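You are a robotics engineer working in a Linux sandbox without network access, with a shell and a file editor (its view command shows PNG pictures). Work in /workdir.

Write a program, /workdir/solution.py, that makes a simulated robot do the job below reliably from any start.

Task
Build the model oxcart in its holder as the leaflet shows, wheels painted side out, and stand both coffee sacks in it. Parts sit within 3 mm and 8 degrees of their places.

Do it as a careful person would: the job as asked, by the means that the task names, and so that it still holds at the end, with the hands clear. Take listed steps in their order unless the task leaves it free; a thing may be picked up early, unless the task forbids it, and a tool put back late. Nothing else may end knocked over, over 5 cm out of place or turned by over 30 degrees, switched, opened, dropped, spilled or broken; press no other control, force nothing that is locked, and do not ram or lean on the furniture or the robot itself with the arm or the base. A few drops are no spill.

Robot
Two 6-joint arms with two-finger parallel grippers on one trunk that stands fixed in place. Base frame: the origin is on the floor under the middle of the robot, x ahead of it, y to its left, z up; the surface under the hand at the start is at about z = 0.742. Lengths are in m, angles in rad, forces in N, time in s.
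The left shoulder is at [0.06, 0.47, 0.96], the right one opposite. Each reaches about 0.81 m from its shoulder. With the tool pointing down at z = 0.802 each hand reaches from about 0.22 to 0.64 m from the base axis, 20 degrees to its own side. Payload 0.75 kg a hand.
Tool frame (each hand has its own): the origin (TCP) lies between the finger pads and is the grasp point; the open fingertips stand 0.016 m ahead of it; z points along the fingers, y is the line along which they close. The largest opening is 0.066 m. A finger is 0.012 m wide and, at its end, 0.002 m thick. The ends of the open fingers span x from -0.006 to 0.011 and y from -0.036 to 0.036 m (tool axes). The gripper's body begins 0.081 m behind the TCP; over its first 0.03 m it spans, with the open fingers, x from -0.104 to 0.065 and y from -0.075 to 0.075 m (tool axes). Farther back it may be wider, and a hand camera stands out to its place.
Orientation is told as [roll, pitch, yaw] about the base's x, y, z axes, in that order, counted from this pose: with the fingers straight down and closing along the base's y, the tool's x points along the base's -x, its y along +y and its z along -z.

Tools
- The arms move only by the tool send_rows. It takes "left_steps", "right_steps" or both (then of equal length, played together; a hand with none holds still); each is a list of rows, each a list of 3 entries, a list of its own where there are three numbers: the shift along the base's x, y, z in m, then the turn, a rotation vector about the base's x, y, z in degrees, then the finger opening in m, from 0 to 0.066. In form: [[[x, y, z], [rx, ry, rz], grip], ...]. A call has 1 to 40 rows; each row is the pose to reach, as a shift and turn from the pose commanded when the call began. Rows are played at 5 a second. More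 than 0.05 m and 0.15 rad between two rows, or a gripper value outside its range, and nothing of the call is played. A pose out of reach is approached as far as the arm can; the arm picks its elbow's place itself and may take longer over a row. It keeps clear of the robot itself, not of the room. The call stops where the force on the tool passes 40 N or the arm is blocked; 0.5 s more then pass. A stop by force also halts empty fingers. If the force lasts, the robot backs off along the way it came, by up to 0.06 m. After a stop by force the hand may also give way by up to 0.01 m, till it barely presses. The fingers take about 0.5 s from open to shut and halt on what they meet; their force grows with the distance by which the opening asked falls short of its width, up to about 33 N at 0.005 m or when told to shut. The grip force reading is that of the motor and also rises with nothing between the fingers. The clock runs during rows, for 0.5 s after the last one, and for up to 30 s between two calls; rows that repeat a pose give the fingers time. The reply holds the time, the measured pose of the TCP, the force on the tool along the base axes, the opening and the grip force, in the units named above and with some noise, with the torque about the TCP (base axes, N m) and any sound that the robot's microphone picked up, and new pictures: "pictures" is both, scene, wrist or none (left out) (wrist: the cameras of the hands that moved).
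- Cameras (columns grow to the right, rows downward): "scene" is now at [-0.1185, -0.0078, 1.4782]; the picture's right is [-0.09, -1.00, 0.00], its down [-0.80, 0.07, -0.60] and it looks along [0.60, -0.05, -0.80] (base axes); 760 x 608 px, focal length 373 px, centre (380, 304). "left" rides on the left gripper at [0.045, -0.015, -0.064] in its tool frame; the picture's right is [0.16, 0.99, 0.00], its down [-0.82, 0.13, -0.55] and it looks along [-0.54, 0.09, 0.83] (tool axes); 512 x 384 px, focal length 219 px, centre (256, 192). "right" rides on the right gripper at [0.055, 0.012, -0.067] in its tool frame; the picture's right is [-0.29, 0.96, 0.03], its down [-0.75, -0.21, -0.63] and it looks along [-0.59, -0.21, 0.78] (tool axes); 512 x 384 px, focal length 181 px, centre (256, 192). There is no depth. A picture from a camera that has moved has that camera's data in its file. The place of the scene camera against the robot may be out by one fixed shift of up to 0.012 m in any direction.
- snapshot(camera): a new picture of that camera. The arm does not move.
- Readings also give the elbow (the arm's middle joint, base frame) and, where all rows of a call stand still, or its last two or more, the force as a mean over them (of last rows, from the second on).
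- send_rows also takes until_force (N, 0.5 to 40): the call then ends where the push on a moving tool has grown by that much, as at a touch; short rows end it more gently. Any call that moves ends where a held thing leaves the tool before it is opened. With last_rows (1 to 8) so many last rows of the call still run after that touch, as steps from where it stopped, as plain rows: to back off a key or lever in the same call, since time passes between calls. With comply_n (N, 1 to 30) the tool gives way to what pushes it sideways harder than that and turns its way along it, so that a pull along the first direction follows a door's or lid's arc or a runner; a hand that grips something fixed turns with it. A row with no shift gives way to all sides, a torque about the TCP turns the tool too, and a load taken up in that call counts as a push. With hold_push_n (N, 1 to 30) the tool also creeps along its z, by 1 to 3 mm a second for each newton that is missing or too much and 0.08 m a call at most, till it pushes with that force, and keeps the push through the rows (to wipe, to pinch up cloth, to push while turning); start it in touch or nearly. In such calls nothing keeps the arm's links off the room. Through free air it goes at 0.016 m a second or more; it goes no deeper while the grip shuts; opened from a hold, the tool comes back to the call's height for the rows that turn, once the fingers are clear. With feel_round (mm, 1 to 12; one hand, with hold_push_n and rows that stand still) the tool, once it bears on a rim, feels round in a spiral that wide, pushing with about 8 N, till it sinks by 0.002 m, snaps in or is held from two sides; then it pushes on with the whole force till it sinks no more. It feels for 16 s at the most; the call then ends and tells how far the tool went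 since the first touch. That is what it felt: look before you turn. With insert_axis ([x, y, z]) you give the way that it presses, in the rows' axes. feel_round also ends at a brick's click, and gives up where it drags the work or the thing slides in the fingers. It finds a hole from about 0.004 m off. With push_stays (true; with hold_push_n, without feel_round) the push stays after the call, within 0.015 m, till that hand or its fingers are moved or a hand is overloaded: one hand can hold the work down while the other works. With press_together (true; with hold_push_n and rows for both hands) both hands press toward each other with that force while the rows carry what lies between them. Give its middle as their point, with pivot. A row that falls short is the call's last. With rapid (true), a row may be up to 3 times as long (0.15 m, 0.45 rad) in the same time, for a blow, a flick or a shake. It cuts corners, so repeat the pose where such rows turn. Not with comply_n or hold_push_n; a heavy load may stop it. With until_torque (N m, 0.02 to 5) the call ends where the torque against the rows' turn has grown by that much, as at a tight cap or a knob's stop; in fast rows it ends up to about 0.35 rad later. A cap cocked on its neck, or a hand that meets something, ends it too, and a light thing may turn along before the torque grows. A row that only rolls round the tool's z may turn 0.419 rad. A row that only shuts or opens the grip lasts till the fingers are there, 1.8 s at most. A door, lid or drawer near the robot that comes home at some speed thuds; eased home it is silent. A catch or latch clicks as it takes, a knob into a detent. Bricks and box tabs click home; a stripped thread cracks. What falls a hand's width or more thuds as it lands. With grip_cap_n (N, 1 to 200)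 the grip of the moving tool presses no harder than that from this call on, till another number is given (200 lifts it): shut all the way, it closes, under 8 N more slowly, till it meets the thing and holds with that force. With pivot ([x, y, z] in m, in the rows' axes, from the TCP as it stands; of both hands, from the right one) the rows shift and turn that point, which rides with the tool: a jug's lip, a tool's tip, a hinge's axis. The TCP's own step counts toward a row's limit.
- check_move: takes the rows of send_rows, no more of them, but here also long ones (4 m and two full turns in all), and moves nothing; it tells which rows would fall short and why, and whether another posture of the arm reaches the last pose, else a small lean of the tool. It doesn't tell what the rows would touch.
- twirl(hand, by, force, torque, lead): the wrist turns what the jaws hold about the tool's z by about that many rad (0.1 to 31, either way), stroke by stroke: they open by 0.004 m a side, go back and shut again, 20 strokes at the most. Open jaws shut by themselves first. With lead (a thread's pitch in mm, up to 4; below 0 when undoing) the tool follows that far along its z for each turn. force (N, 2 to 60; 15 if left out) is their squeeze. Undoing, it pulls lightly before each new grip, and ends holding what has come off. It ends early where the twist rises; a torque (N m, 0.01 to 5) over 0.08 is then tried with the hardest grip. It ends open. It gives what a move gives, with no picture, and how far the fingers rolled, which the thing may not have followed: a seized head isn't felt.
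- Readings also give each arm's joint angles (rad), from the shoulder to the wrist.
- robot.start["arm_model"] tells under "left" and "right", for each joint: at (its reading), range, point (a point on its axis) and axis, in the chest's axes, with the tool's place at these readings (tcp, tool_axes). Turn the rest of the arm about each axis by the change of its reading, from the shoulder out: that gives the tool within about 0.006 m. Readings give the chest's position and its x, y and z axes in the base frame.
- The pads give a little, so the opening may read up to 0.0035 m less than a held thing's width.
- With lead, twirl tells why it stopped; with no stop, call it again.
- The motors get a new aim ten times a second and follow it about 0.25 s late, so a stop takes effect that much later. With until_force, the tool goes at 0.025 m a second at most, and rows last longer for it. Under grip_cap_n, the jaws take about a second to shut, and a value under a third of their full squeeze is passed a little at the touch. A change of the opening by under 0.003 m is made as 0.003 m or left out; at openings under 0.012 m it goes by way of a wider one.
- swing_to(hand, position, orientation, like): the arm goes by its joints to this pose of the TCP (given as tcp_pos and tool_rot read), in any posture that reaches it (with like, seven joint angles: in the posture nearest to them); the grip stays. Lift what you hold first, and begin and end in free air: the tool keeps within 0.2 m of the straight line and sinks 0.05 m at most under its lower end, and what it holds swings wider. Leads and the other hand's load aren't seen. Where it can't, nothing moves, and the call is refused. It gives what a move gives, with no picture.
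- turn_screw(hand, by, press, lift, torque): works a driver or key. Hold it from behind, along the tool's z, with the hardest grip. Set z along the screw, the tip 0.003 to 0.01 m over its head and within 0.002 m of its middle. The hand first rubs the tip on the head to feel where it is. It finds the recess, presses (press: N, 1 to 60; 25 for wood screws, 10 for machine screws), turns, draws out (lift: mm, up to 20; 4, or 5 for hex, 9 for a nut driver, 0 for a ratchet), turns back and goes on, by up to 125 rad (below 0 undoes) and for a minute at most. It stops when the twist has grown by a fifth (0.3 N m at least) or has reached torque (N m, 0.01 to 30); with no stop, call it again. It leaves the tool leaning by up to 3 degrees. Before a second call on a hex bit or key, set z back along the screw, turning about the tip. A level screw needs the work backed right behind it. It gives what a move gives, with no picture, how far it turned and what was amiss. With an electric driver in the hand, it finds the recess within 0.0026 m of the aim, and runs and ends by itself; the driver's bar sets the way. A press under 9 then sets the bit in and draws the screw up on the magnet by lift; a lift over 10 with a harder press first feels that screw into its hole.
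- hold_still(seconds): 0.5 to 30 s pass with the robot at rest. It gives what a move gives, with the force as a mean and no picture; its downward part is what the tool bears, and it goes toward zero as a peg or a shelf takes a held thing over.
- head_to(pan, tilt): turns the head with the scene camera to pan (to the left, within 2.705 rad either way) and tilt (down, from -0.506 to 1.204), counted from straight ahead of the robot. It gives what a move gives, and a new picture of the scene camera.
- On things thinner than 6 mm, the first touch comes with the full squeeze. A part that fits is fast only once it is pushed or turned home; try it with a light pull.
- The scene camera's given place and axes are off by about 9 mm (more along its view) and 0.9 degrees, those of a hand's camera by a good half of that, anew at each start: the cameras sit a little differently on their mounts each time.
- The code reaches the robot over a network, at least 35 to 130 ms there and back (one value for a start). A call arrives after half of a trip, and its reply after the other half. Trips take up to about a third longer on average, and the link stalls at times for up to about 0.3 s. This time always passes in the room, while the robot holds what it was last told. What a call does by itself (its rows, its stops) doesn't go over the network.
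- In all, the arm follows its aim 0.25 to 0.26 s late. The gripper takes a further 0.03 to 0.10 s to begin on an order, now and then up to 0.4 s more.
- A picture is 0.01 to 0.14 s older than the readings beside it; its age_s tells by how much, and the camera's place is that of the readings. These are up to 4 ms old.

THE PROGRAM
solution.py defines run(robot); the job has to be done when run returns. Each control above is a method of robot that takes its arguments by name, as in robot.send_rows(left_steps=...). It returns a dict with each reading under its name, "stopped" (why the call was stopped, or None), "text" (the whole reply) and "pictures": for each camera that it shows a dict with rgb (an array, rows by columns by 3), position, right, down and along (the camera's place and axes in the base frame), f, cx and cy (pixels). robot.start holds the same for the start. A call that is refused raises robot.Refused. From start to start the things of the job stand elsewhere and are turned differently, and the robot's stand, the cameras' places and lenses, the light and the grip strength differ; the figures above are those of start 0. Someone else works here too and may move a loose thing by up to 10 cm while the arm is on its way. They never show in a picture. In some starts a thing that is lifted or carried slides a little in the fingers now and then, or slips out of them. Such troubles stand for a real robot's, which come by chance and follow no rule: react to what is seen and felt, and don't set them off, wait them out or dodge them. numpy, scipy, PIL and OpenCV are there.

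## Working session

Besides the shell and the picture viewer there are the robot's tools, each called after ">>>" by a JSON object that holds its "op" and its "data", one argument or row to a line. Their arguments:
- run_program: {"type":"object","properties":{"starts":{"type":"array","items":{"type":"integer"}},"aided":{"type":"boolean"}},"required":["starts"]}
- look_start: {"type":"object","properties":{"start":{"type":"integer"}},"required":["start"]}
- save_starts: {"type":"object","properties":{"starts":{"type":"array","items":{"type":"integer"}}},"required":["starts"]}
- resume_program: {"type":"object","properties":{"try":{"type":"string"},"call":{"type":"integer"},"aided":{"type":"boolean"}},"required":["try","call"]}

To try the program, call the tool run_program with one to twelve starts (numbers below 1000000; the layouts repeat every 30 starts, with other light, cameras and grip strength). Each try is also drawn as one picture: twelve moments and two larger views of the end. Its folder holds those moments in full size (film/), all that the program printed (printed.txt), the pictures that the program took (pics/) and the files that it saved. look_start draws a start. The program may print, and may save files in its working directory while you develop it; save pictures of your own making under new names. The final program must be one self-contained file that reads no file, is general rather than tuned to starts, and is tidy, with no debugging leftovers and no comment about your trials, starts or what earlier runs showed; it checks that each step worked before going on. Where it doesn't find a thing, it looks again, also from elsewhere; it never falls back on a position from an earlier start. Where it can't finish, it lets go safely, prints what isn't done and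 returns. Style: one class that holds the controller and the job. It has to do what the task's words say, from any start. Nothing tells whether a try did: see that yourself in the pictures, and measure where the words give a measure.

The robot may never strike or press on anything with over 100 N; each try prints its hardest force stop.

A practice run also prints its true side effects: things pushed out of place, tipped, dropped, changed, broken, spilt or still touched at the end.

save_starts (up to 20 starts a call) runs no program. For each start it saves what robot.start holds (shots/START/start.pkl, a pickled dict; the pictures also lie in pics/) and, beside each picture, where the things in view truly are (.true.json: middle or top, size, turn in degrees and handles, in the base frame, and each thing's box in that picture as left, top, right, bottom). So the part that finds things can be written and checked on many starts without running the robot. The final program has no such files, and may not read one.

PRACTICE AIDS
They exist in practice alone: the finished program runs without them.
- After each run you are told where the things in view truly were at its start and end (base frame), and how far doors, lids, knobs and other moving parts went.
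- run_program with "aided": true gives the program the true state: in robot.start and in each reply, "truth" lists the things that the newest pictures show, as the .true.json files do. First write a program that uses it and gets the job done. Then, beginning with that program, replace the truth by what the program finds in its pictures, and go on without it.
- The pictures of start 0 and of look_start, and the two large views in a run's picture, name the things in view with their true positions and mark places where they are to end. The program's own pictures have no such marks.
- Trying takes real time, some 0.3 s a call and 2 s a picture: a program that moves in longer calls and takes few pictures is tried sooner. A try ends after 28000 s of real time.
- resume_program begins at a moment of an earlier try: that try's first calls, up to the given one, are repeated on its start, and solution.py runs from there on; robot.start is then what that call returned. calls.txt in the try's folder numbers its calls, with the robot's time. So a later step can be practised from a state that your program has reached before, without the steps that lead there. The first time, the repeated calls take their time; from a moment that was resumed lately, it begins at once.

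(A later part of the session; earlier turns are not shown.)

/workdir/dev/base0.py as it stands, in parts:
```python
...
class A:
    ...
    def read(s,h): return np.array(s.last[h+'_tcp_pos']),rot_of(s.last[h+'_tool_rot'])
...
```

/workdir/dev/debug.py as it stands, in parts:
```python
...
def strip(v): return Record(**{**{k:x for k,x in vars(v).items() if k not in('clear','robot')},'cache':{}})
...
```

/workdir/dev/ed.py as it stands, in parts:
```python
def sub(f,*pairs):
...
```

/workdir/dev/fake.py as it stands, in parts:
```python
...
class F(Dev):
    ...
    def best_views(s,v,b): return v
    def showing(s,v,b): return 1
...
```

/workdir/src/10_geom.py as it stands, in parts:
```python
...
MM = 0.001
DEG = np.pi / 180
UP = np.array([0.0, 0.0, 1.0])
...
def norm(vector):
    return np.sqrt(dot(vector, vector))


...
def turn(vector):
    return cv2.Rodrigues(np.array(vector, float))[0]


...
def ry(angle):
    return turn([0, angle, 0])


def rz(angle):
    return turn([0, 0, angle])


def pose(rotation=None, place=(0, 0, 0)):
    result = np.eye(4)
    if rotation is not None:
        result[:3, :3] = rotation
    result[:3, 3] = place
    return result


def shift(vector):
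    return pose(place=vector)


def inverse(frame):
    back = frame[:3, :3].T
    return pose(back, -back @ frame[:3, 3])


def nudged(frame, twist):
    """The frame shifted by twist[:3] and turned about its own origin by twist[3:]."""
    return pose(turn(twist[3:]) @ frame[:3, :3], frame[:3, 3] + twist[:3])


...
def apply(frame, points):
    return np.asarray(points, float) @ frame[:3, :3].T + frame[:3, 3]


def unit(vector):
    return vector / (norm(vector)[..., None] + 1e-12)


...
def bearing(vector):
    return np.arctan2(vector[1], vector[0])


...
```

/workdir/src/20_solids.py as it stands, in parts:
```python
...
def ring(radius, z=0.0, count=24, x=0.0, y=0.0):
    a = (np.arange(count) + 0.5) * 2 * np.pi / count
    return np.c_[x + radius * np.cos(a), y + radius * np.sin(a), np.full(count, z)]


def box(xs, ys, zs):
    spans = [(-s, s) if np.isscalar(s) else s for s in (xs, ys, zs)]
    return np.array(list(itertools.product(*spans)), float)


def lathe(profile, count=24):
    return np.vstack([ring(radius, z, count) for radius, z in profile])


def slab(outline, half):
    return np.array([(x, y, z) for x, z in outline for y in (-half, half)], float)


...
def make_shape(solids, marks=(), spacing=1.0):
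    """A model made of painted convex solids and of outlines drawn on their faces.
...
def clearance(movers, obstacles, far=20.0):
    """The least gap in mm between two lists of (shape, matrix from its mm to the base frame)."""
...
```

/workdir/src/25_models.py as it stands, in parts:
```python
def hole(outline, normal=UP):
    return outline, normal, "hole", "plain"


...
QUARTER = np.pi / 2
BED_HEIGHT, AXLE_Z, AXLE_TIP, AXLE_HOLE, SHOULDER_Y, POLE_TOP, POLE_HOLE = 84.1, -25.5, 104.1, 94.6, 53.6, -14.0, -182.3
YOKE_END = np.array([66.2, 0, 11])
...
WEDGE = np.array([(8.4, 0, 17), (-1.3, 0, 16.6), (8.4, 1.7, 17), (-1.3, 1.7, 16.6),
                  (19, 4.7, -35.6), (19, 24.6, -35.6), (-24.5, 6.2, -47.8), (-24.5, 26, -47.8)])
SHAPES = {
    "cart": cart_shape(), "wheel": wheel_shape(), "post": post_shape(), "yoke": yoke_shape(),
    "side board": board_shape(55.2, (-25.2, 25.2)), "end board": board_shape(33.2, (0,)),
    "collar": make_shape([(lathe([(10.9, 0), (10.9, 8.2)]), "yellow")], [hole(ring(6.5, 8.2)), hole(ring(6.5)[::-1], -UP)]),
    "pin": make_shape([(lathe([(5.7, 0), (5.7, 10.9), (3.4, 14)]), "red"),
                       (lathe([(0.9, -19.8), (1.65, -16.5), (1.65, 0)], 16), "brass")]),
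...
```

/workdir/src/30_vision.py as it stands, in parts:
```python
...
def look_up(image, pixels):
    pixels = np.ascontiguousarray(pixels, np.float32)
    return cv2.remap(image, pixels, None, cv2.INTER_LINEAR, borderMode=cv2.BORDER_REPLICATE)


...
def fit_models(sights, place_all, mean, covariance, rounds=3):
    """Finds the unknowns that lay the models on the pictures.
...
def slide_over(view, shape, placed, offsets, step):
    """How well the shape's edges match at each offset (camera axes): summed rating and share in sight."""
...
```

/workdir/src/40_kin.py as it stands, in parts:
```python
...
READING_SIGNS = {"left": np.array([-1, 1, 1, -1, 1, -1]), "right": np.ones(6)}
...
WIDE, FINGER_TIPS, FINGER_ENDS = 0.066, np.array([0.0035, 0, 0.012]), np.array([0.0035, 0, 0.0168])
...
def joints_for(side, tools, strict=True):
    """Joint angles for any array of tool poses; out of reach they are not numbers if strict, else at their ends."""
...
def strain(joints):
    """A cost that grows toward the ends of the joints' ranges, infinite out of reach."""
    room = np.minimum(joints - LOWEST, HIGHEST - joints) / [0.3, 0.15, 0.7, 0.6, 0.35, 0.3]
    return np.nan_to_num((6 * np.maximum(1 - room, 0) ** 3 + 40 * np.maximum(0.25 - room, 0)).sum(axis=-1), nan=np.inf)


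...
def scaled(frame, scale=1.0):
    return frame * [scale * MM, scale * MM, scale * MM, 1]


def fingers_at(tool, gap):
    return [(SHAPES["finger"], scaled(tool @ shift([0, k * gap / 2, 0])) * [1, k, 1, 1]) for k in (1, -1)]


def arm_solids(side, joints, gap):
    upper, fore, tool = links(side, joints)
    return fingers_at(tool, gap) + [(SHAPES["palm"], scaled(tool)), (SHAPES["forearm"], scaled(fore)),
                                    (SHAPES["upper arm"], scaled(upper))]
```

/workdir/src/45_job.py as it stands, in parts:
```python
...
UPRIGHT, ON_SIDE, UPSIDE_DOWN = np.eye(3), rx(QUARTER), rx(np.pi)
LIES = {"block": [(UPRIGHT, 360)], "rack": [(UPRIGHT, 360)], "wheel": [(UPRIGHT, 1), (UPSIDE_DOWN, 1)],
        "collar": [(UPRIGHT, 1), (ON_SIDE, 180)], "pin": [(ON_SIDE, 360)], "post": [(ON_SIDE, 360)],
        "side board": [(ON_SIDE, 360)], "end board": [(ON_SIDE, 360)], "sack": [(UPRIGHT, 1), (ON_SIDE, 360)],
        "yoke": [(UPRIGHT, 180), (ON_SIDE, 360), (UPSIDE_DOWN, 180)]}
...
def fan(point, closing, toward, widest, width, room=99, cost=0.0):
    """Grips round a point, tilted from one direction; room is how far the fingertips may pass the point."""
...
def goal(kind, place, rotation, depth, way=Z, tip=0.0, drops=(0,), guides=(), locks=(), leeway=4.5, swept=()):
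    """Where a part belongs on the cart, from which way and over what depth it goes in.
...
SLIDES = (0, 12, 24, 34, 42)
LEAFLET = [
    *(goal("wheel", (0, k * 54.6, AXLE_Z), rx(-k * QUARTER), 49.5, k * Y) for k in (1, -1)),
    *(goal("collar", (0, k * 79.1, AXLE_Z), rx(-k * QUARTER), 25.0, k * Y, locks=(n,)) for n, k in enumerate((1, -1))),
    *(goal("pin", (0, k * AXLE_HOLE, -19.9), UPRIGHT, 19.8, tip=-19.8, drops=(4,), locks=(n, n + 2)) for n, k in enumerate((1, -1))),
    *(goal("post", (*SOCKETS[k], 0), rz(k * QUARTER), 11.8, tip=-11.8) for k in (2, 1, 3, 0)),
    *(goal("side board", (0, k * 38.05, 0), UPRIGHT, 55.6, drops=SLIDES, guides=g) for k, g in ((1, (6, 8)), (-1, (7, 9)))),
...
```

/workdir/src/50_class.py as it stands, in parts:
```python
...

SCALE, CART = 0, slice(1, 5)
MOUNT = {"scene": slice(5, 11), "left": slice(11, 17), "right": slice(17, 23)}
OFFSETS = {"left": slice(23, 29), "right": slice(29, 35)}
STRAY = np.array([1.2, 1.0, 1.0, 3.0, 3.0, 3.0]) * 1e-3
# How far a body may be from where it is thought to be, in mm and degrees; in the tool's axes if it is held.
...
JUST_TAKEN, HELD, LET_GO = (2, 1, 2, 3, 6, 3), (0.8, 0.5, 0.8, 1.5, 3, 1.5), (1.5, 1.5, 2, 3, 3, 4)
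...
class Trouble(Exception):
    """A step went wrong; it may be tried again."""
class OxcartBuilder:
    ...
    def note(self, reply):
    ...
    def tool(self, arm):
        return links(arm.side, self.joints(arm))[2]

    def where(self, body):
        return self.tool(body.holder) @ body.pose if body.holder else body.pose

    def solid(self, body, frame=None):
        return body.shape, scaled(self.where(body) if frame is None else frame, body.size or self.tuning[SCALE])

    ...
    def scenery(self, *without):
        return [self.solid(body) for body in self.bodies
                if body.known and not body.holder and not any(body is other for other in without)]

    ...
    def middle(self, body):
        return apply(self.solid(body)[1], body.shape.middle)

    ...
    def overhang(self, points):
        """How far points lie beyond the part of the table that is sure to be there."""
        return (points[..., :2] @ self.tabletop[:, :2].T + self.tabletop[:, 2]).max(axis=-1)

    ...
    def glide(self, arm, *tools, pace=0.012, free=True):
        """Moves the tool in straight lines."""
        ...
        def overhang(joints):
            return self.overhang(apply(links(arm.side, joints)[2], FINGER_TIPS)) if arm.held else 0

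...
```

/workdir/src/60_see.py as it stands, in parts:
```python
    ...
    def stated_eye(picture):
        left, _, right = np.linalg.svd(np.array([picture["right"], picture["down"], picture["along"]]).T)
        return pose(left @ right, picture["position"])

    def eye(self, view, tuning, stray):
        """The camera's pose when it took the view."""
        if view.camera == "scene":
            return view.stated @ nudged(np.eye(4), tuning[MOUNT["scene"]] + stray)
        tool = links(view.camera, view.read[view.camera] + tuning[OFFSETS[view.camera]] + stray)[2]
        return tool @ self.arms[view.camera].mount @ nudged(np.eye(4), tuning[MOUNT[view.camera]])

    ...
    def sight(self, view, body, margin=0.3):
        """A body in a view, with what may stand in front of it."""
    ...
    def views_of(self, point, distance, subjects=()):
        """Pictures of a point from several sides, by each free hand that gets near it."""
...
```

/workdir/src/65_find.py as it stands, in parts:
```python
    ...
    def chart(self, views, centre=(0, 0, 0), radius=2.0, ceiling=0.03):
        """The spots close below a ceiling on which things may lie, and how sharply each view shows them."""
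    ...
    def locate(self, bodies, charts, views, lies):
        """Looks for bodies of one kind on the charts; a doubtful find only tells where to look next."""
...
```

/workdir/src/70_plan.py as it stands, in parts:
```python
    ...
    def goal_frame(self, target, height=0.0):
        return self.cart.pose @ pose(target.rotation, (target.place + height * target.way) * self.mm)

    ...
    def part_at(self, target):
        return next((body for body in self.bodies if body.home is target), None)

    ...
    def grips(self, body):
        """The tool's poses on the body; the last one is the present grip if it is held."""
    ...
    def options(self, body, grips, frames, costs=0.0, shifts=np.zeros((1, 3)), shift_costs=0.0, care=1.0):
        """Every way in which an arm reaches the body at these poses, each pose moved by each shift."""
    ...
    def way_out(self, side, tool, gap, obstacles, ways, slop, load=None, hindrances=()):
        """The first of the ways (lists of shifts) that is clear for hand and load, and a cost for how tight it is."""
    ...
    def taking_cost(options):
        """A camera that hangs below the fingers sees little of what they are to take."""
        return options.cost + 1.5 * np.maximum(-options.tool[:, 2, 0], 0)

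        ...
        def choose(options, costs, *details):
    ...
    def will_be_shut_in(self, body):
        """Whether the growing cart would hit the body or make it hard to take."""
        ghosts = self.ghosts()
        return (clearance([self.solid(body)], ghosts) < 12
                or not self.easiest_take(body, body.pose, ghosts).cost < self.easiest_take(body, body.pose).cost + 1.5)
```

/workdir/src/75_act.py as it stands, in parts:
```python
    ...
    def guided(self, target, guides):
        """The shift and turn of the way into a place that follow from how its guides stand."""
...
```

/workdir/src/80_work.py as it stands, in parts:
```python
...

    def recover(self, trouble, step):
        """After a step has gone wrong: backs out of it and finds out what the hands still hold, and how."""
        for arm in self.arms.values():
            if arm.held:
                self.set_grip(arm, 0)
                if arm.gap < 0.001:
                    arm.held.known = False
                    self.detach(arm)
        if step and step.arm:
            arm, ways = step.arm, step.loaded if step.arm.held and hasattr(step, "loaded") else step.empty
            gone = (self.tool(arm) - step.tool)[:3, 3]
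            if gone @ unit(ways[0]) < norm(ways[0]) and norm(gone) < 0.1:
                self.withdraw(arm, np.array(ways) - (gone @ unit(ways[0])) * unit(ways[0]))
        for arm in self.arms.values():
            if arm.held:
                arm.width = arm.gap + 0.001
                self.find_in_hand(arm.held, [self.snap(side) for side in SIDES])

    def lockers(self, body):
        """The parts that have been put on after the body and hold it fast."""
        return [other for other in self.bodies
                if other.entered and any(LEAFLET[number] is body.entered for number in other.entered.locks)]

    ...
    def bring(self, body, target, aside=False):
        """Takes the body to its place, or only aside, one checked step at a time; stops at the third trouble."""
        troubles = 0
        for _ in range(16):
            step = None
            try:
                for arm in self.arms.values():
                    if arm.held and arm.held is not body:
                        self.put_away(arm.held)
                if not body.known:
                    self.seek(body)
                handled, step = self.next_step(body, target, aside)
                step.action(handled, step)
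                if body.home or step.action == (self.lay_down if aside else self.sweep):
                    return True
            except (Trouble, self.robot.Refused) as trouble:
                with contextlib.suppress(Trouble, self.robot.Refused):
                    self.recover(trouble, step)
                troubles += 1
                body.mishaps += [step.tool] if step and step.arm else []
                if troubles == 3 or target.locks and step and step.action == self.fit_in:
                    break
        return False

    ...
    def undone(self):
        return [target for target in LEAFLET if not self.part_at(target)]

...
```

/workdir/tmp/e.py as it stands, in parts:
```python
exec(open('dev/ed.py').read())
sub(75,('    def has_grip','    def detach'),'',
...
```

```bash
cd /workdir && awk 'length>120{c++} END{print c}' src/*.py; awk 'length>130{print FILENAME": "FNR": "length}' src/*.py; python -c "import pyflakes" ; python -c "import black"; python -c "import pycodestyle"; cat dev/debug.py | head -150; cat dev/t_job.py; cat dev/final.py
```

```text
63
src/45_job.py: 83: 133
src/65_find.py: 148: 136
src/70_plan.py: 99: 135
src/70_plan.py: 136: 134
src/70_plan.py: 165: 135
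src/70_plan.py: 258: 132
src/70_plan.py: 275: 131
src/70_plan.py: 290: 134
src/70_plan.py: 312: 135
src/70_plan.py: 314: 143
src/70_plan.py: 316: 136
src/75_act.py: 106: 137
src/75_act.py: 235: 133


# ======================= development harness
import pickle, time, os, sys, traceback
cv2.setNumThreads(1)
try:
    import ctypes, glob as _g
    for _f in _g.glob(os.path.dirname(np.__file__)+'/../*.libs/*openblas*'):
        _l=ctypes.CDLL(_f)
        for _n in ('scipy_openblas_set_num_threads64_','scipy_openblas_set_num_threads','openblas_set_num_threads64_','openblas_set_num_threads'):
            if hasattr(_l,_n): getattr(_l,_n)(1)
except Exception: pass
np.set_printoptions(precision=2, suppress=True, linewidth=220, legacy='1.25')
class Counted:
    def __init__(s, robot): s.r=robot; s.start=robot.start; s.Refused=robot.Refused; s.n=0; s.clock=0; s.wait=0; s.truth={}
    def __getattr__(s, k):
        def f(**a):
            t=time.time(); s.n+=1; r=getattr(s.r,k)(**a); s.wait+=time.time()-t; s.clock=r.get('clock',s.clock); s.last=r
            if r.get('truth'): s.truth=r['truth']
            if r.get('stopped') or 'heard' in r.get('text',''): LOG('!!',k,r.get('stopped'),[l for l in r['text'].split('\n') if 'heard' in l or 'stopped' in l])
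            return r
        return f
def LOG(*a):
    with open('log.txt','a') as f: print(f'[{ROBOT.n} {ROBOT.clock:.0f}s]',*[round(float(x),2) if isinstance(x,(float,np.floating)) else x for x in a],file=f)
def strip(v): return Record(**{**{k:x for k,x in vars(v).items() if k not in('clear','robot')},'cache':{}})
class Pk(pickle.Pickler):
    def persistent_id(s,o):
        if isinstance(o,Record):
            for k,v in SHAPES.items():
                if v is o: return k
class Un(pickle.Unpickler):
    def persistent_load(s,k): return SHAPES[k]
def state(s): return {**{k:v for k,v in vars(s).items() if k not in('robot','seen','tried','rated')},'latest':{k:thin(v) for k,v in s.latest.items()}}
def thin(v): return Record(**{k:x for k,x in vars(v).items() if k not in('rgb','robot','cache')})
def show(c): return '>'.join(f"{s.action.__name__[0]}{s.arm.side[0].upper()}{np.arccos(-s.tool[2,2])/DEG*np.sign(s.tool[2,0]+1e-3):.0f}"+(f"d{s.drop}" if getattr(s,'drop',0) else '')+(f"!{x:.0f}" if (x:=s.cost+strain(joints_for(s.arm.side,s.tool)))>2.5 else '') for s in c)
def r1(x): return np.round(x,1).tolist()
class Dev(OxcartBuilder):
    def learn_from(s, view, doubt):
        d=super().learn_from(view,doubt)
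        return d
    def follow(s, arm, path, *a, **k):
        q0=s.joints(arm);super().follow(arm,path,*a,**k);T=links(arm.side,path[-1])[2]
        with open('moves.txt','a') as f: print(ROBOT.n,arm.side[0],arm.held.kind[:3] if arm.held else '-',*a,'go',r1((T-links(arm.side,q0)[2])[:3,3]*1e3),'err',r1((s.tool(arm)-T)[:3,3]*1e3),'q',r1((s.joints(arm)-path[-1])*1e3),'lag',r1((arm.aim-arm.read)*1e3),''.join(map(str,arm.way*1)), file=f)
    def snap(s, camera):
        v=super().snap(camera); v.truth=ROBOT.last.get('truth'); v.call=ROBOT.n; os.makedirs('v',exist_ok=True); cv2.imwrite('v/%d.png'%v.call,v.rgb); return v
    def look(s, body, views, doubt, guides=()):
        with open('looks.pkl','ab') as f: Pk(f).dump((ROBOT.n,state(s),body,[thin(v) for v in views],doubt,guides))
        p=body.pose; w=s.where(body)
        try: return super().look(body,views,doubt,guides)
        finally:
            r=s.seen;k=[1e3]*3+[1/DEG]*3
            LOG('  look',body.kind[:4],'%.2f/%.2f'%(r.score,r.backing),' '.join('%s%s%d:%.1f'%(x.view.camera[0],x.body.kind[0].upper(),x.count,x.score) for x in r.sights[-6:]),'d',r1(twist_between(p,body.pose)*k),'w',r1((s.where(body)-w)[:3,3]*1e3))
    def offset(s, body, target):
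        o=super().offset(body,target)
        if sys._getframe(1).f_code.co_name!='look': LOG('  offset',r1(o))
        return o
    def set_grip(s, arm, opening):
        super().set_grip(arm,opening)
        if opening==0: LOG('  gap',arm.gap*1e3,'of',getattr(arm,'width',0)*1e3)
    def plan(s, body, target, aside=False):
        with open('ckpt.pkl','ab') as f: Pk(f).dump((ROBOT.n,state(s)))
        c=super().plan(body,target,aside);LOG('PLAN',([i for i,g in enumerate(LEAFLET) if g is target]+[-1])[0],body.kind,'aside'*aside,show(c),r1(s.where(body)[:3,3]*1e3));return c
    def plan_drag(s, body, strokes):
        c=super().plan_drag(body,strokes);LOG('DRAG',body.kind,show([c]),r1(body.pose[:3,3]*1e3),r1(c.stroke*1e3));print('(drag)',end='');return c
    def plan_sweep(s, body, strokes):
        c=super().plan_sweep(body,strokes);LOG('DRAG sweep',body.kind,r1(body.pose[:3,3]*1e3),r1(-c.target.way*c.target.depth));print('(sweep)',end='');return c
    def press_home(s, body, step):
        LOG('PLAN press',body.kind,show([step]));print('(press)',end='');return super().press_home(body,step)
    def sag(s, target, views):
        x=super().sag(target,views)
        if x: LOG('  sag',x)
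        return x
    def has_risen(s, *a):
        n=ROBOT.n;x=super().has_risen(*a);LOG('TROUBLE risen' if x else '  risen',np.array(s.tried),ROBOT.n-n);s.tried=[];return x
    def seek(s, body):
        try: return super().seek(body)
        finally: LOG('SEEK',body.kind,body.known,body.pose is None or (r1(body.pose[:3,3]*1e3),r1(body.pose[:3,2])),[(round(float(r.score),2),r.count) for r in getattr(s,'tried',[]) if hasattr(r,'score')])
    def recover(s, t, step):
        LOG('TROUBLE',t); s.troubles=getattr(s,'troubles',0)+1
        if s.troubles>LIMIT: raise SystemError('too many troubles')
        return super().recover(t,step)
    def bring(s, body, target, aside=False):
        t=getattr(s,'troubles',0);ok=super().bring(body,target,aside);t=getattr(s,'troubles',0)-t
        LOG('DONE' if ok else 'FAILED',body.kind);print(body.kind[:2]+'~'*aside+'*'*t+('' if ok else ' FAILED'),end=' ')
        if ROBOT.clock>UNTIL: raise SystemError('time')
        return ok
    def put_away(s, body):
        LOG('AWAY',body.kind);print('(away)',end='');return super().put_away(body)
    def review(s, bodies):
        with open('ckpt.pkl','ab') as f: Pk(f).dump((ROBOT.n,state(s)))
        LOG('REVIEW');return super().review(bodies)
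    def take_stock(s, views):
        super().take_stock(views);LOG('stock',r1(s.tuning*1e3),[x.kind for x in s.bodies if not x.known])
        with open('stock.pkl','wb') as f: Pk(f).dump((state(s),[thin(v) for v in views]))
LIMIT,UNTIL=12,1e9
def resume(b,run,call):
    with open(f'/workdir/runs/{run}/ckpt.pkl','rb') as f:
        while True:
            n,st=Un(f).load()
            if n==call: break
    vars(b).update(st);b.troubles=0;ROBOT.n=call;b.note(ROBOT.start)
    for v in b.latest.values(): v.rgb=np.zeros((384,512,3),np.uint8)
    for x in b.bodies:
        for k in ('home','entered'):
            g=getattr(x,k)
            if g: setattr(x,k,[t for t in LEAFLET if t.kind==g.kind and np.allclose(t.place,g.place,atol=3)][0])
def run(robot):
    global ROBOT
    ROBOT=Counted(robot); t=time.time(); b=Dev(ROBOT) if robot.start.get('clock',0)<1 else object.__new__(Dev); b.robot=ROBOT
    try: test(b)
    except Exception: LOG(traceback.format_exc()); print(traceback.format_exc()[-300:] if not isinstance(sys.exc_info()[1],SystemError) else sys.exc_info()[1])
    print(f'calls {ROBOT.n} clock {ROBOT.clock:.0f} real {time.time()-t:.0f} wait {ROBOT.wait:.0f} cpu {time.process_time():.0f}')
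def test(b):
    global LIMIT,UNTIL
    LIMIT,UNTIL=14,6000
    b.work()
# final.py RUN_START...: true end state in the cart's frame
exec(open('/workdir/dev/load.py').read())
for r in sys.argv[1:]:
    V={}
    for n,st,body,views,*_ in records(rundir(r)+'/looks.pkl'):
        for v in views: V[v.call]=v
    s=st['tuning'][0];T={}
    for c in sorted(V)[-6:]:
        for t in V[c].truth or []:
            k=NAMES.get(t['name'],t['name']);l=T.setdefault(k,[]);l[:]=[u for u in l if norm(np.subtract(u['centre'],t['centre']))>0.01]+[t]
    P=np.array([t['centre'] for t in T['post']]);o=P.mean(0);e=sorted((np.array(t['centre']) for t in T['end board']),key=lambda p:p[0])
    Q=P-o;x=unit(e[1]-e[0]);x=unit((Q*np.sign(Q@x)[:,None]).sum(0)*[1,1,0]);R=rz(bearing(x));a=bearing(x)/DEG
    print(r,'scale %.3f'%s)
    for k in ('wheel','collar','pin','yoke','sack','side board','end board'):
        print('  ',k[:6].ljust(6),' | '.join('%s t%d%s'%(np.round((t['centre']-o)@R*1e3/s,1),t['tilt'],' y%.0f'%(wrap((t['yaw']-a)*DEG,QUARTER)/DEG) if k=='yoke' else '') for t in T.get(k,[])))
    print('   post',[(round(wrap((t['yaw']-a)*DEG,QUARTER)/DEG),t['tilt']) for t in T['post']])Traceback (most recent call last):
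  File "<string>", line 1, in <module>
    import pyflakes
ModuleNotFoundError: No module named 'pyflakes'
Traceback (most recent call last):
  File "<string>", line 1, in <module>
    import black
ModuleNotFoundError: No module named 'black'
Traceback (most recent call last):
  File "<string>", line 1, in <module>
    import pycodestyle
ModuleNotFoundError: No module named 'pycodestyle'
```

View /workdir/start0/pics/000_scene.png

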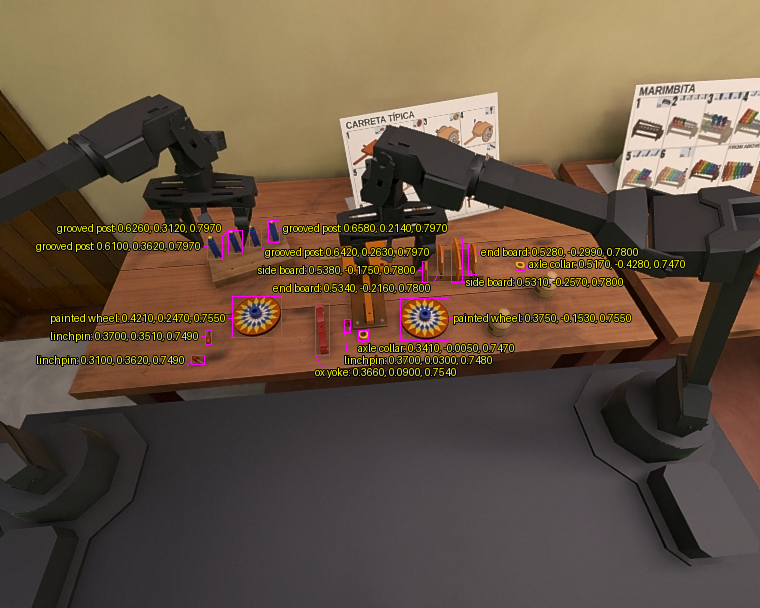

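```bash
cd /workdir && cp -r src src_bak7 && awk 'length>120{print FILENAME":"FNR":"$0}' src/*.py | sed 's/^src\///'
```

```text
25_models.py:32:    return make_shape([(points, "blue") for points in (box((-7.9, 4.1), (-7.9, 4.1), (0, 55.2)), rails[0][:, [1, 0, 2]], *rails)]
25_models.py:64:    "collar": make_shape([(lathe([(10.9, 0), (10.9, 8.2)]), "yellow")], [hole(ring(6.5, 8.2)), hole(ring(6.5)[::-1], -UP)]),
25_models.py:69:    "block": make_shape([(box(100, (-85, 25), (0, 25.6)), "plain")], [hole(ring(2.5, 25.6, 12, x, -60)) for x in (-50, 0, 50)]),
25_models.py:74:    "finger": make_shape([(WEDGE, "black"), (slab([(18, -34), (27, -42), (27, -52), (20, -75), (-18, -75), (-26, -48)], 12)
25_models.py:78:                        (slab([(-105, -95), (-116, -128), (-70, -150), (0, -150), (0, -128)], 21), "black")], spacing=5),
25_models.py:83:         "post": make_shape([(box(7.9, 7.9, (0, 55)), "blue"), (lathe([(3, 55), (5, 61.4), (1.9, 64.7)], 16), "yellow")])}
30_vision.py:160:        data = [np.concatenate([getattr(s.edges, name) for s in shown]) for name in ("slopes", "place", "rating", "weight")]
30_vision.py:178:    colours = np.float32(look_up(sight.view.rgb, sight.edges.pixel[:, None] + sight.edges.normal[:, None] * [[-1.5], [1.5]]))
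30_vision.py:247:            signs[:, face] = weight * min(max(profile[:3].mean(), profile[-3:].mean()) - profile[3:8].min(), 0.4), weight
45_job.py:48:    "pin": [fan((0, 0, 6), X, -Y, 55, 11.4, 5), fan((0, 0, 8), X, -Z, 22, 11.4), fan((0, 0, -2.9), Z, -Y, 55, 33.8, 5, 4),
45_job.py:73:    return Record(kind=kind, place=np.array(place, float), rotation=rotation, depth=depth, way=way, tip=tip * Z, drops=drops,
45_job.py:83:    *(goal("pin", (0, k * AXLE_HOLE, -19.9), UPRIGHT, 19.8, tip=-19.8, drops=(4,), locks=(n, n + 2)) for n, k in enumerate((1, -1))),
45_job.py:85:    *(goal("side board", (0, k * 38.05, 0), UPRIGHT, 55.6, drops=SLIDES, guides=g) for k, g in ((1, (6, 8)), (-1, (7, 9)))),
45_job.py:86:    *(goal("end board", (k * 60.1, 0, 0), rz(QUARTER), 55.6, drops=SLIDES, guides=g) for k, g in ((1, (6, 7)), (-1, (8, 9)))),
50_class.py:113:            steps += list(np.linspace(steps[-1], joints, 2 + int(max(norm(twist[:3]) / 0.045, norm(twist[3:]) / 0.14)))[1:])
50_class.py:186:            if max(map(overhang, np.linspace(a, b, 12))) > max(0, overhang(start), overhang(goal)) + 0.01 + (1 - care) ** 2:
50_class.py:189:                margin = min([18 * care] + [min(0.6 * care * room, room - 1) + 0.08 * care * norm((joints - end) * lever)
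50_class.py:202:            way = 0.045 * (1 + attempt // 2) * UP if attempt < 6 else 0.025 * (self.rng.normal(size=3) + UP - tool[:3, 2])
50_class.py:252:            self.note(self.robot.swing_to(hand=side, position=tool[:3, 3].tolist(), orientation=list(map(float, angles)),
60_see.py:18:                      centre=np.array([picture["cx"], picture["cy"]], np.float32) - 0.5, stated=self.stated_eye(picture),
60_see.py:77:        spread = np.concatenate([STRAY] * len(postures) + [np.multiply(doubt, [MM] * 3 + [DEG] * 3) for _, doubt in doubts])
60_see.py:132:        """Joint angles from which the hand's camera sees the target and the subjects about as wished, the best first."""
60_see.py:162:                found.append((cost.flat[index] - sum(np.log(10 + self.showing(view, body)) for body in subjects), choice))
60_see.py:194:                point = apply(self.cart.pose, [x * MM, 0, -0.03]) if y is None else np.array([x * MM, side * y * MM, self.table])
60_see.py:223:            found = fit_models(sights, place_all, np.r_[place, 0, 0, 0] * MM, np.diag([3, 3, 5, 6, 6, 6]) ** 2 * 1e-6, 4)
60_see.py:256:                values, _ = fit_models([sight], place_all, values, np.diag([0.015, 0.015, 0.04, 0.04]) ** 2 * doubt ** 2)
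60_see.py:268:        first = np.diag(np.r_[50, 20, 20, 8, 50, 6, 6, 12, 12, 12, 12, [0] * 12, [20, 6, 6, 40, 15, 40] * 2] * 1e-3) ** 2
65_find.py:58:                        sums[:, row > 0] += row[row > 0] * slide_over(view, shape, inverse(view.eye) @ matrix, offsets, step)
65_find.py:148:                self.locate([sought], [self.chart(views, centre, radius, ceiling) for ceiling in (0.03, 0.1)], views, LIES[sought.kind])
70_plan.py:39:        cost = (costs + np.zeros(len(frames)))[frame] + grips.costs[grip] + 0.1 * np.maximum(12 - palm[frame, variant, grip], 0)
70_plan.py:55:        costs = (np.maximum(50 + body.shape.radius - space, 0) + self.rng.uniform(0, 20, len(spots))) / 25 + np.abs(spots[:, 1])
70_plan.py:98:        step = Record(action=action, arm=self.arms[side], tool=tool, frame=tool @ inverse(grips.tools[grip]), cost=np.inf,
70_plan.py:99:                      width=grips.widths[grip], target=target, drop=target.drops[options.frame[index]] if target and not taking else 0)
70_plan.py:107:                step.empty, cost = self.way_out(side, tool, step.opening, obstacles + [solid], ways[:3 if taking else 4], slop)
70_plan.py:118:                hindrances = self.scenery(body, self.cart, *target.swept, *(other for other in self.bodies if other.entered))
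70_plan.py:130:        step = Record(action=self.hand_over, arm=self.arms[sides[1]], width=grips.widths[taken], opening=gaps[1], cost=np.inf)
70_plan.py:132:            first, second = (fingers_at(tool @ shift(-back * Z), gap) + [(SHAPES["palm"], scaled(tool @ shift(-back * Z)))]
70_plan.py:134:            if clearance(first, second, 7) < 6 - grips.slop[given] or clearance(second, [self.solid(body, np.eye(4))], 3) < 2:
70_plan.py:136:        frames = np.array([pose(turn(unit(self.rng.normal(size=3)) * self.rng.uniform(0, 1) ** 0.4 * np.pi)) for _ in range(800)] * 8)
70_plan.py:147:            if np.isfinite(cost[index]) and all(self.room(arm_solids(side, angles[index], WIDE)[:4], self.scenery(body), 26) > 25
70_plan.py:150:                    step.frame, step.tool, step.cost = frames[index], frames[index] @ tools[1], max(cost[index] - 3, 0) / 2
70_plan.py:164:        take = Record(**{**vars(lay), "cost": self.taking_cost(lay) + np.where(grips.slop[lay.grip] > 0, np.inf, 6), "steps": {}})
70_plan.py:165:        fit = self.options(body, grips, [self.goal_frame(target, drop) for drop in target.drops], np.array(target.drops) / 8, care=2.5)
70_plan.py:227:                    side, grip, _ = choose(take, np.where(take.station == spot, take.cost + holds[left][take.side, take.grip],
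70_plan.py:258:            cost = sum(strain(joints_for(side, shift(way) @ tools)) / 2 for way in (0, stroke)) + 2 * np.maximum(-tools[:, 2, 0], 0)
70_plan.py:275:            if clearance([(body.shape, shift(u * stroke + 0.003 * UP) @ solid[1]) for u in np.linspace(0.2, 1, 5)], others, 1) < 0:
70_plan.py:285:                    return Record(action=self.drag, arm=arm, tool=tool, frame=body.pose, stroke=stroke, empty=empty, cost=0)
70_plan.py:290:        strokes = np.array([rz(angle * DEG) @ [length, 0, 0] for length in (0.11, 0.07, 0.045, 0.025) for angle in range(0, 360, 20)])
70_plan.py:307:        small = [other for other in self.bodies if other.kind in ("pin", "collar") and other.known and not other.entered]
70_plan.py:312:            frame = pose(rz(bearing(way) + angle * DEG) @ ry(QUARTER), start + stroke - 0.018 * unit(way)) @ shift(-YOKE_END * self.mm)
70_plan.py:314:                      for mover in (self.solid(yoke, shift(-1.1 * u * way) @ frame), (body.shape, shift((0.3 + 0.7 * u) * stroke) @ solid[1]))]
70_plan.py:315:            if yoke.known and not yoke.entered and body.kind in ("pin", "collar") and clearance(movers, obstacles, 4) > 3:
70_plan.py:316:                local, swept = inverse(self.cart.pose) @ frame, [other for other in small if clearance(movers, [self.solid(other)]) < 2]
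70_plan.py:388:        costs[0] = 1.01 * costs[0] + [8 * body.setbacks - 99 * (bool(body.holder) or body.entered is target) for body in bodies]
75_act.py:15:        miss = (apply(frame, target.tip * self.mm) - apply(wanted, target.tip * self.mm)) @ self.cart.pose[:3, :3] / self.mm
75_act.py:106:            self.glide(arm, start, *(shift(0.0008 * k * UP) @ foot @ pose(turn(rz(k * QUARTER) @ X * sway * DEG)) @ inverse(foot) @ start
75_act.py:224:        wheels = [self.part_at(LEAFLET[number]) for number in target.locks if target.way[2] and LEAFLET[number].kind == "wheel"]
75_act.py:225:        return sum(apply(wheel.pose - self.fit(views, [(wheel, LET_GO)])[0].frame, 0.04 * Z)[2] for wheel in wheels) / MM
75_act.py:235:            return nudged(frame, self.guided(target, guides) * np.clip(2.4 * height / target.depth - 1.2, 0, 1)) @ inverse(body.pose)
75_act.py:318:            views, results = self.best_views(views or self.views_of(self.middle(body), 0.15, [body, self.cart]), body), []
80_work.py:104:            if body.kind in ("pin", "collar", "yoke", "sack") and body.known and not body.home and self.will_be_shut_in(body):
80_work.py:115:            if body.known and not body.home and any(other.home or body.kind != "collar" for other in self.lockers(body)):
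80_work.py:159:        print("Not done: " + ", ".join(target.kind for target in self.undone()) if self.undone() else "The oxcart is built.")
```

```bash
cd /workdir && cat > tmp/wrap.py <<'EOF'
R = {}
def r(f, a, text, b=None): R.setdefault(f, []).append((a, b or a, text.strip('\n')))
f='25_models.py'
r(f,32,'''
    shaft = box((-7.9, 4.1), (-7.9, 4.1), (0, 55.2))
    return make_shape([(points, "blue") for points in (shaft, rails[0][:, [1, 0, 2]], *rails)]
''')
r(f,64,'''
    "collar": make_shape([(lathe([(10.9, 0), (10.9, 8.2)]), "yellow")],
                         [hole(ring(6.5, 8.2)), hole(ring(6.5)[::-1], -UP)]),
''')
r(f,69,'''
    "block": make_shape([(box(100, (-85, 25), (0, 25.6)), "plain")],
                        [hole(ring(2.5, 25.6, 12, x, -60)) for x in (-50, 0, 50)]),
''')
r(f,74,'''
    "finger": make_shape([(WEDGE, "black"), (KNUCKLE, "black")], spacing=2),
''',75)
r(f,78,'''
                        (slab([(-105, -95), (-116, -128), (-70, -150), (0, -150), (0, -128)], 21), "black")],
                       spacing=5),
''')
r(f,83,'''
         "post": make_shape([(box(7.9, 7.9, (0, 55)), "blue"),
                             (lathe([(3, 55), (5, 61.4), (1.9, 64.7)], 16), "yellow")])}
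''')
f='30_vision.py'
r(f,160,'''
        data = [np.concatenate([getattr(sight.edges, name) for sight in shown])
                for name in ("slopes", "place", "rating", "weight")]
''')
r(f,178,'''
    pixels = sight.edges.pixel[:, None] + sight.edges.normal[:, None] * [[-1.5], [1.5]]
    colours = np.float32(look_up(sight.view.rgb, pixels))
''')
r(f,247,'''
            stripe = min(max(profile[:3].mean(), profile[-3:].mean()) - profile[3:8].min(), 0.4)
            signs[:, face] = weight * stripe, weight
''')
f='45_job.py'
r(f,48,'''
    "pin": [fan((0, 0, 6), X, -Y, 55, 11.4, 5), fan((0, 0, 8), X, -Z, 22, 11.4),
            fan((0, 0, -2.9), Z, -Y, 55, 33.8, 5, 4),
''')
r(f,73,'''
    return Record(kind=kind, place=np.array(place, float), rotation=rotation, depth=depth, way=way, tip=tip * Z,
                  drops=drops, guides=guides, locks=guides + locks, leeway=leeway, swept=swept,
                  catch=max(depth / 2, drops[-1] + 3))
''',74)
r(f,83,'''
    *(goal("pin", (0, k * AXLE_HOLE, -19.9), UPRIGHT, 19.8, tip=-19.8, drops=(4,), locks=(n, n + 2))
      for n, k in enumerate((1, -1))),
''')
r(f,85,'''
    *(goal("side board", (0, k * 38.05, 0), UPRIGHT, 55.6, drops=SLIDES, guides=posts)
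      for k, posts in ((1, (6, 8)), (-1, (7, 9)))),
    *(goal("end board", (k * 60.1, 0, 0), rz(QUARTER), 55.6, drops=SLIDES, guides=posts)
      for k, posts in ((1, (6, 7)), (-1, (8, 9)))),
''',86)
f='50_class.py'
r(f,113,'''
            count = 2 + int(max(norm(twist[:3]) / 0.045, norm(twist[3:]) / 0.14))
            steps += list(np.linspace(steps[-1], joints, count)[1:])
''')
r(f,186,'''
            allowed = max(0, overhang(start), overhang(goal)) + 0.01 + (1 - care) ** 2
            if max(map(overhang, np.linspace(a, b, 12))) > allowed:
''')
r(f,189,'''
                margin = min(18 * care, *(min(0.6 * care * room, room - 1) + 0.08 * care * norm((joints - end) * lever)
                                          for end, room in ends))
''',190)
r(f,202,'''
            way = (0.045 * (1 + attempt // 2) * UP if attempt < 6
                   else 0.025 * (self.rng.normal(size=3) + UP - tool[:3, 2]))
''')
r(f,252,'''
            posture = np.insert(arm.aim * READING_SIGNS[side], 2, 0)
            self.note(self.robot.swing_to(hand=side, position=tool[:3, 3].tolist(),
                                          orientation=list(map(float, angles)), like=posture.tolist()))
''',253)
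f='60_see.py'
r(f,18,'''
                      centre=np.array([picture["cx"], picture["cy"]], np.float32) - 0.5,
                      stated=self.stated_eye(picture), cache={},
                      stray={"scene": np.zeros(6), **{side: arm.stray for side, arm in self.arms.items()}},
''',19)
r(f,77,'''
        spread = np.concatenate([STRAY] * len(postures)
                                + [np.multiply(doubt, [MM] * 3 + [DEG] * 3) for _, doubt in doubts])
''')
r(f,132,'''
        """Joint angles from which the hand's camera sees the target and the subjects about as wished, best first."""
''')
r(f,162,'''
                gain = sum(np.log(10 + self.showing(view, body)) for body in subjects)
                found.append((cost.flat[index] - gain, choice))
''')
r(f,194,'''
                point = (apply(self.cart.pose, [x * MM, 0, -0.03]) if y is None
                         else np.array([x * MM, side * y * MM, self.table]))
''')
r(f,223,'''
            prior = np.diag([3, 3, 5, 6, 6, 6]) ** 2 * 1e-6
            found = fit_models(sights, place_all, np.r_[place, 0, 0, 0] * MM, prior, 4)
''')
r(f,256,'''
                prior = np.diag([0.015, 0.015, 0.04, 0.04]) ** 2 * doubt ** 2
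                values, _ = fit_models([sight], place_all, values, prior)
''')
r(f,268,'''
        first = np.diag(FIRST_DOUBT) ** 2
''')
f='65_find.py'
r(f,58,'''
                        rated = slide_over(view, shape, inverse(view.eye) @ matrix, offsets, step)
                        sums[:, row > 0] += row[row > 0] * rated
''')
r(f,148,'''
                charts = [self.chart(views, centre, radius, ceiling) for ceiling in (0.03, 0.1)]
                self.locate([sought], charts, views, LIES[sought.kind])
''')
f='70_plan.py'
r(f,39,'''
        cost = (costs + np.zeros(len(frames)))[frame] + grips.costs[grip]
        cost += 0.1 * np.maximum(12 - palm[frame, variant, grip], 0)
''')
r(f,55,'''
        tightness = np.maximum(50 + body.shape.radius - space, 0) + self.rng.uniform(0, 20, len(spots))
        costs = tightness / 25 + np.abs(spots[:, 1])
''')
r(f,98,'''
        step = Record(action=action, arm=self.arms[side], tool=tool, frame=tool @ inverse(grips.tools[grip]),
                      cost=np.inf, width=grips.widths[grip], target=target,
                      drop=target.drops[options.frame[index]] if target and not taking else 0)
''',99)
r(f,107,'''
                step.empty, cost = self.way_out(side, tool, step.opening, obstacles + [solid],
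                                                ways[:3 if taking else 4], slop)
''')
r(f,118,'''
                fitted = [other for other in self.bodies if other.entered]
                hindrances = self.scenery(body, self.cart, *target.swept, *fitted)
''')
r(f,130,'''
        step = Record(action=self.hand_over, arm=self.arms[sides[1]], width=grips.widths[taken], opening=gaps[1],
                      cost=np.inf)
''')
r(f,132,'''
            drawn = [tool @ shift(-back * Z) for tool, back in zip(tools, backs)]
            first, second = (fingers_at(tool, gap) + [(SHAPES["palm"], scaled(tool))] for tool, gap in zip(drawn, gaps))
            if (clearance(first, second, 7) < 6 - grips.slop[given]
                    or clearance(second, [self.solid(body, np.eye(4))], 3) < 2):
''',134)
r(f,136,'''
        frames = np.array([pose(turn(unit(self.rng.normal(size=3)) * self.rng.uniform(0, 1) ** 0.4 * np.pi))
                           for _ in range(800)] * 8)
''')
r(f,146,'''
        obstacles = self.scenery(body)
        for index in np.argsort(cost)[:40]:
            if np.isfinite(cost[index]):
                movers = [arm_solids(side, angles[index], WIDE)[:4] for side, angles in zip(sides, joints)]
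                movers.append([self.solid(body, frames[index])])
                if all(self.room(solids, obstacles, 26) > 25 for solids in movers):
                    step.frame, step.tool = frames[index], frames[index] @ tools[1]
                    step.cost, step.empty = max(cost[index] - 3, 0) / 2, [-0.04 * step.tool[:3, 2]]
''',151)
r(f,164,'''
        retaking = self.taking_cost(lay) + np.where(grips.slop[lay.grip] > 0, np.inf, 6)
        take = Record(**{**vars(lay), "cost": retaking, "steps": {}})
        fit = self.options(body, grips, [self.goal_frame(target, drop) for drop in target.drops],
                           np.array(target.drops) / 8, care=2.5)
''',165)
r(f,227,'''
                    taking = np.where(take.station == spot, take.cost + holds[left][take.side, take.grip], np.inf)
                    side, grip, _ = choose(take, taking, later if aside else near, None, True)
''',228)
r(f,258,'''
            cost = sum(strain(joints_for(side, shift(way) @ tools)) / 2 for way in (0, stroke))
            cost += 2 * np.maximum(-tools[:, 2, 0], 0)
''')
r(f,275,'''
            trail = [(body.shape, shift(u * stroke + 0.003 * UP) @ solid[1]) for u in np.linspace(0.2, 1, 5)]
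            if clearance(trail, others, 1) < 0:
''')
r(f,285,'''
                    return Record(action=self.drag, arm=arm, tool=tool, frame=body.pose, stroke=stroke, empty=empty,
                                  cost=0)
''')
r(f,290,'''
        strokes = np.array([rz(angle * DEG) @ [length, 0, 0]
                            for length in (0.11, 0.07, 0.045, 0.025) for angle in range(0, 360, 20)])
''')
r(f,307,'''
        small = [other for other in self.bodies
                 if other.kind in ("pin", "collar") and other.known and not other.entered]
        if yoke.entered or not yoke.known or body.kind not in ("pin", "collar"):
            raise Trouble("nothing to sweep the " + body.kind + " with")
''')
r(f,312,'''
            end = pose(rz(bearing(way) + angle * DEG) @ ry(QUARTER), start + stroke - 0.018 * unit(way))
            frame, shares = end @ shift(-YOKE_END * self.mm), np.linspace(0, 1, 12)
            movers = [self.solid(yoke, shift(-1.1 * u * way) @ frame) for u in shares]
            movers += [(body.shape, shift((0.3 + 0.7 * u) * stroke) @ solid[1]) for u in shares]
            if clearance(movers, obstacles, 4) > 3:
                local = inverse(self.cart.pose) @ frame
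                swept = [other for other in small if clearance(movers, [self.solid(other)]) < 2]
''',316)
r(f,388,'''
        begun = np.array([bool(body.holder) or body.entered is target for body in bodies])
        costs[0] = 1.01 * costs[0] + [8 * body.setbacks for body in bodies] - 99 * begun
''')
f='75_act.py'
r(f,15,'''
        tip = target.tip * self.mm
        miss = (apply(frame, tip) - apply(wanted, tip)) @ self.cart.pose[:3, :3] / self.mm
''')
r(f,106,'''
            tilts = [pose(turn(rz(k * QUARTER) @ X * sway * DEG), 0.0008 * k * UP) for k in range(20 * bool(sway))]
            self.glide(arm, start, *(foot @ tilt @ inverse(foot) @ start for tilt in tilts), pace=0.003, free=False)
''',107)
r(f,224,'''
        wheels = [self.part_at(LEAFLET[number]) for number in target.locks
                  if target.way[2] and LEAFLET[number].kind == "wheel"]
        return sum(apply(wheel.pose - self.fit(views, [(wheel, LET_GO)])[0].frame, 0.04 * Z)[2]
                   for wheel in wheels) / MM
''',225)
r(f,235,'''
            share = np.clip(2.4 * height / target.depth - 1.2, 0, 1)
            return nudged(frame, self.guided(target, guides) * share) @ inverse(body.pose)
''')
r(f,318,'''
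            views = views or self.views_of(self.middle(body), 0.15, [body, self.cart])
            views, results = self.best_views(views, body), []
''')
f='80_work.py'
r(f,104,'''
            loose = body.kind in ("pin", "collar", "yoke", "sack") and body.known and not body.home
            if loose and self.will_be_shut_in(body):
''')
r(f,115,'''
            locked = any(other.home or body.kind != "collar" for other in self.lockers(body))
            if locked and body.known and not body.home:
''')
r(f,159,'''
        missing = ", ".join(target.kind for target in self.undone())
        print(f"Not done: {missing}." if missing else "The oxcart is built.")
''')
for f, l in R.items():
    L = open('src_bak7/' + f).read().split('\n')
    for a, b, t in sorted(l, reverse=True):
        L[a-1:b] = t.split('\n')
    open('src/' + f, 'w').write('\n'.join(L))
exec(open('dev/ed.py').read())
sub(25, 'SHAPES = {\n', 'KNUCKLE = slab([(18, -34), (27, -42), (27, -52), (20, -75), (-18, -75), (-26, -48)], 12) + [0, 17, 0]\nSHAPES = {\n')
sub(50, 'SCALE, CART = 0,', "# The tuning's entries: the model's size, the cart's place and yaw, the cameras' mounts and the joints' offsets.\nSCALE, CART = 0,",
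    'STRAY = np', "FIRST_DOUBT = np.r_[50, 20, 20, 8, 50, 6, 6, 12, 12, 12, 12, [0] * 12, [20, 6, 6, 40, 15, 40] * 2] * 1e-3\n# How far each joint strays from its offset from one posture to the next.\nSTRAY = np")
sub(80, 'def recover(self, trouble, step):', 'def recover(self, step):',
    '            except (Trouble, self.robot.Refused) as trouble:\n                with contextlib.suppress(Trouble, self.robot.Refused):\n                    self.recover(trouble, step)\n',
    '            except (Trouble, self.robot.Refused) as trouble:\n                print(f"Trying again: {trouble}.")\n                self.trouble = trouble  # DEV\n                with contextlib.suppress(Trouble, self.robot.Refused):\n                    self.recover(step)\n')
EOF
python tmp/wrap.py && diff -r src_bak7 src | grep -c '^>' ; awk 'length>120{print FILENAME":"FNR":"$0}' src/*.py; sed -n 1,60p dev/fake.py
```

```text
137
# offline dry run of the job with a kinematic robot and blind looks
exec(open('/workdir/dev/load.py').read())
exec(compile(open('/workdir/dev/debug.py').read(),'/workdir/dev/debug.py','exec'))
class R:
    class Refused(Exception): pass
    def __init__(s,start): s.start=start;s.r=dict(start)
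    def send_rows(s,**k):
        for h in SIDES:
            if h+'_steps' in k:
                a,b_,g=k[h+'_steps'][-1];arm=B.arms[h];q=joints_for(h,nudged(links(h,arm.aim)[2],np.r_[a,np.radians(b_)]),False)
                assert np.isfinite(q).all(),'aim out of range'
                q=q-np.choose(arm.way,lead(q))
                s.r[h+'_joint angles']=np.insert(q*READING_SIGNS[h],2,0);s.r[h+'_finger_gap']=g or max(arm.width-.001,0);s.r[h+'_tcp_pos']=links(h,q)[2][:3,3];s.r['clock']+=.5+.2*len(k[h+'_steps'])
        return dict(s.r,stopped=None)
    snapshot=swing_to=hold_still=send_rows
class F(Dev):
    def look(s,*a,**k): return True
    def find_in_hand(s,*a): return True
    def has_risen(s,*a): return False
    def examine(s,b,*a): return Record(frame=b.pose)
    def fit(s,v,d,*a): return [Record(frame=d[0][0].pose,backing=1)]
    def seek(s,x):
        x.known=x.pose is not None
        if not x.known: raise Trouble('lost')
    def snap(s,c): return s.latest.get(c)
    def best_views(s,v,b): return v
    def showing(s,v,b): return 1
    def play(s,arm,aims):
        if arm.held: CARRY.extend(apply(links(arm.side,q+s.tuning[OFFSETS[arm.side]])[2]@arm.held.pose,arm.held.shape.middle*s.mm) for q in aims)
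        super().play(arm,aims)
    def hand_over(s,*a): print('h',end='');super().hand_over(*a)
os.makedirs('/workdir/tmp/fake',exist_ok=True);os.chdir('/workdir/tmp/fake')
for n in map(int,sys.argv[1:]):
    CARRY=[];B=layout(n,F);st={'clock':0}
    for h,a in B.arms.items(): st.update({h+'_joint angles':np.insert(a.read*READING_SIGNS[h],2,0),h+'_finger_gap':WIDE,h+'_tcp_pos':links(h,a.read)[2][:3,3]})
    ROBOT=B.robot=Counted(R(st));t=time.time();print(n,[x.kind for x in B.bodies if not x.known],end=': ');LIMIT=6
    os.system(f'rm -rf /workdir/tmp/fake/{n}');os.makedirs(f'/workdir/tmp/fake/{n}');os.chdir(f'/workdir/tmp/fake/{n}')
    for a in B.arms.values(): B.park(a)
    try: B.clear_the_site();B.build()
    except SystemError as e: print(e,end='')
    C=np.array(CARRY);o=(C[:,:2]@B.tabletop[:,:2].T+B.tabletop[:,2])[:,B.tabletop[:,0]<-.6].max(1);print('| rows',len(C),'out',[int((o>k).sum()) for k in (-.04,0,.03)],'high',int((C[:,2]>B.table+.22).sum()),end=' ')
    print(ROBOT.n,round(ROBOT.clock),round(time.time()-t),flush=True)
```

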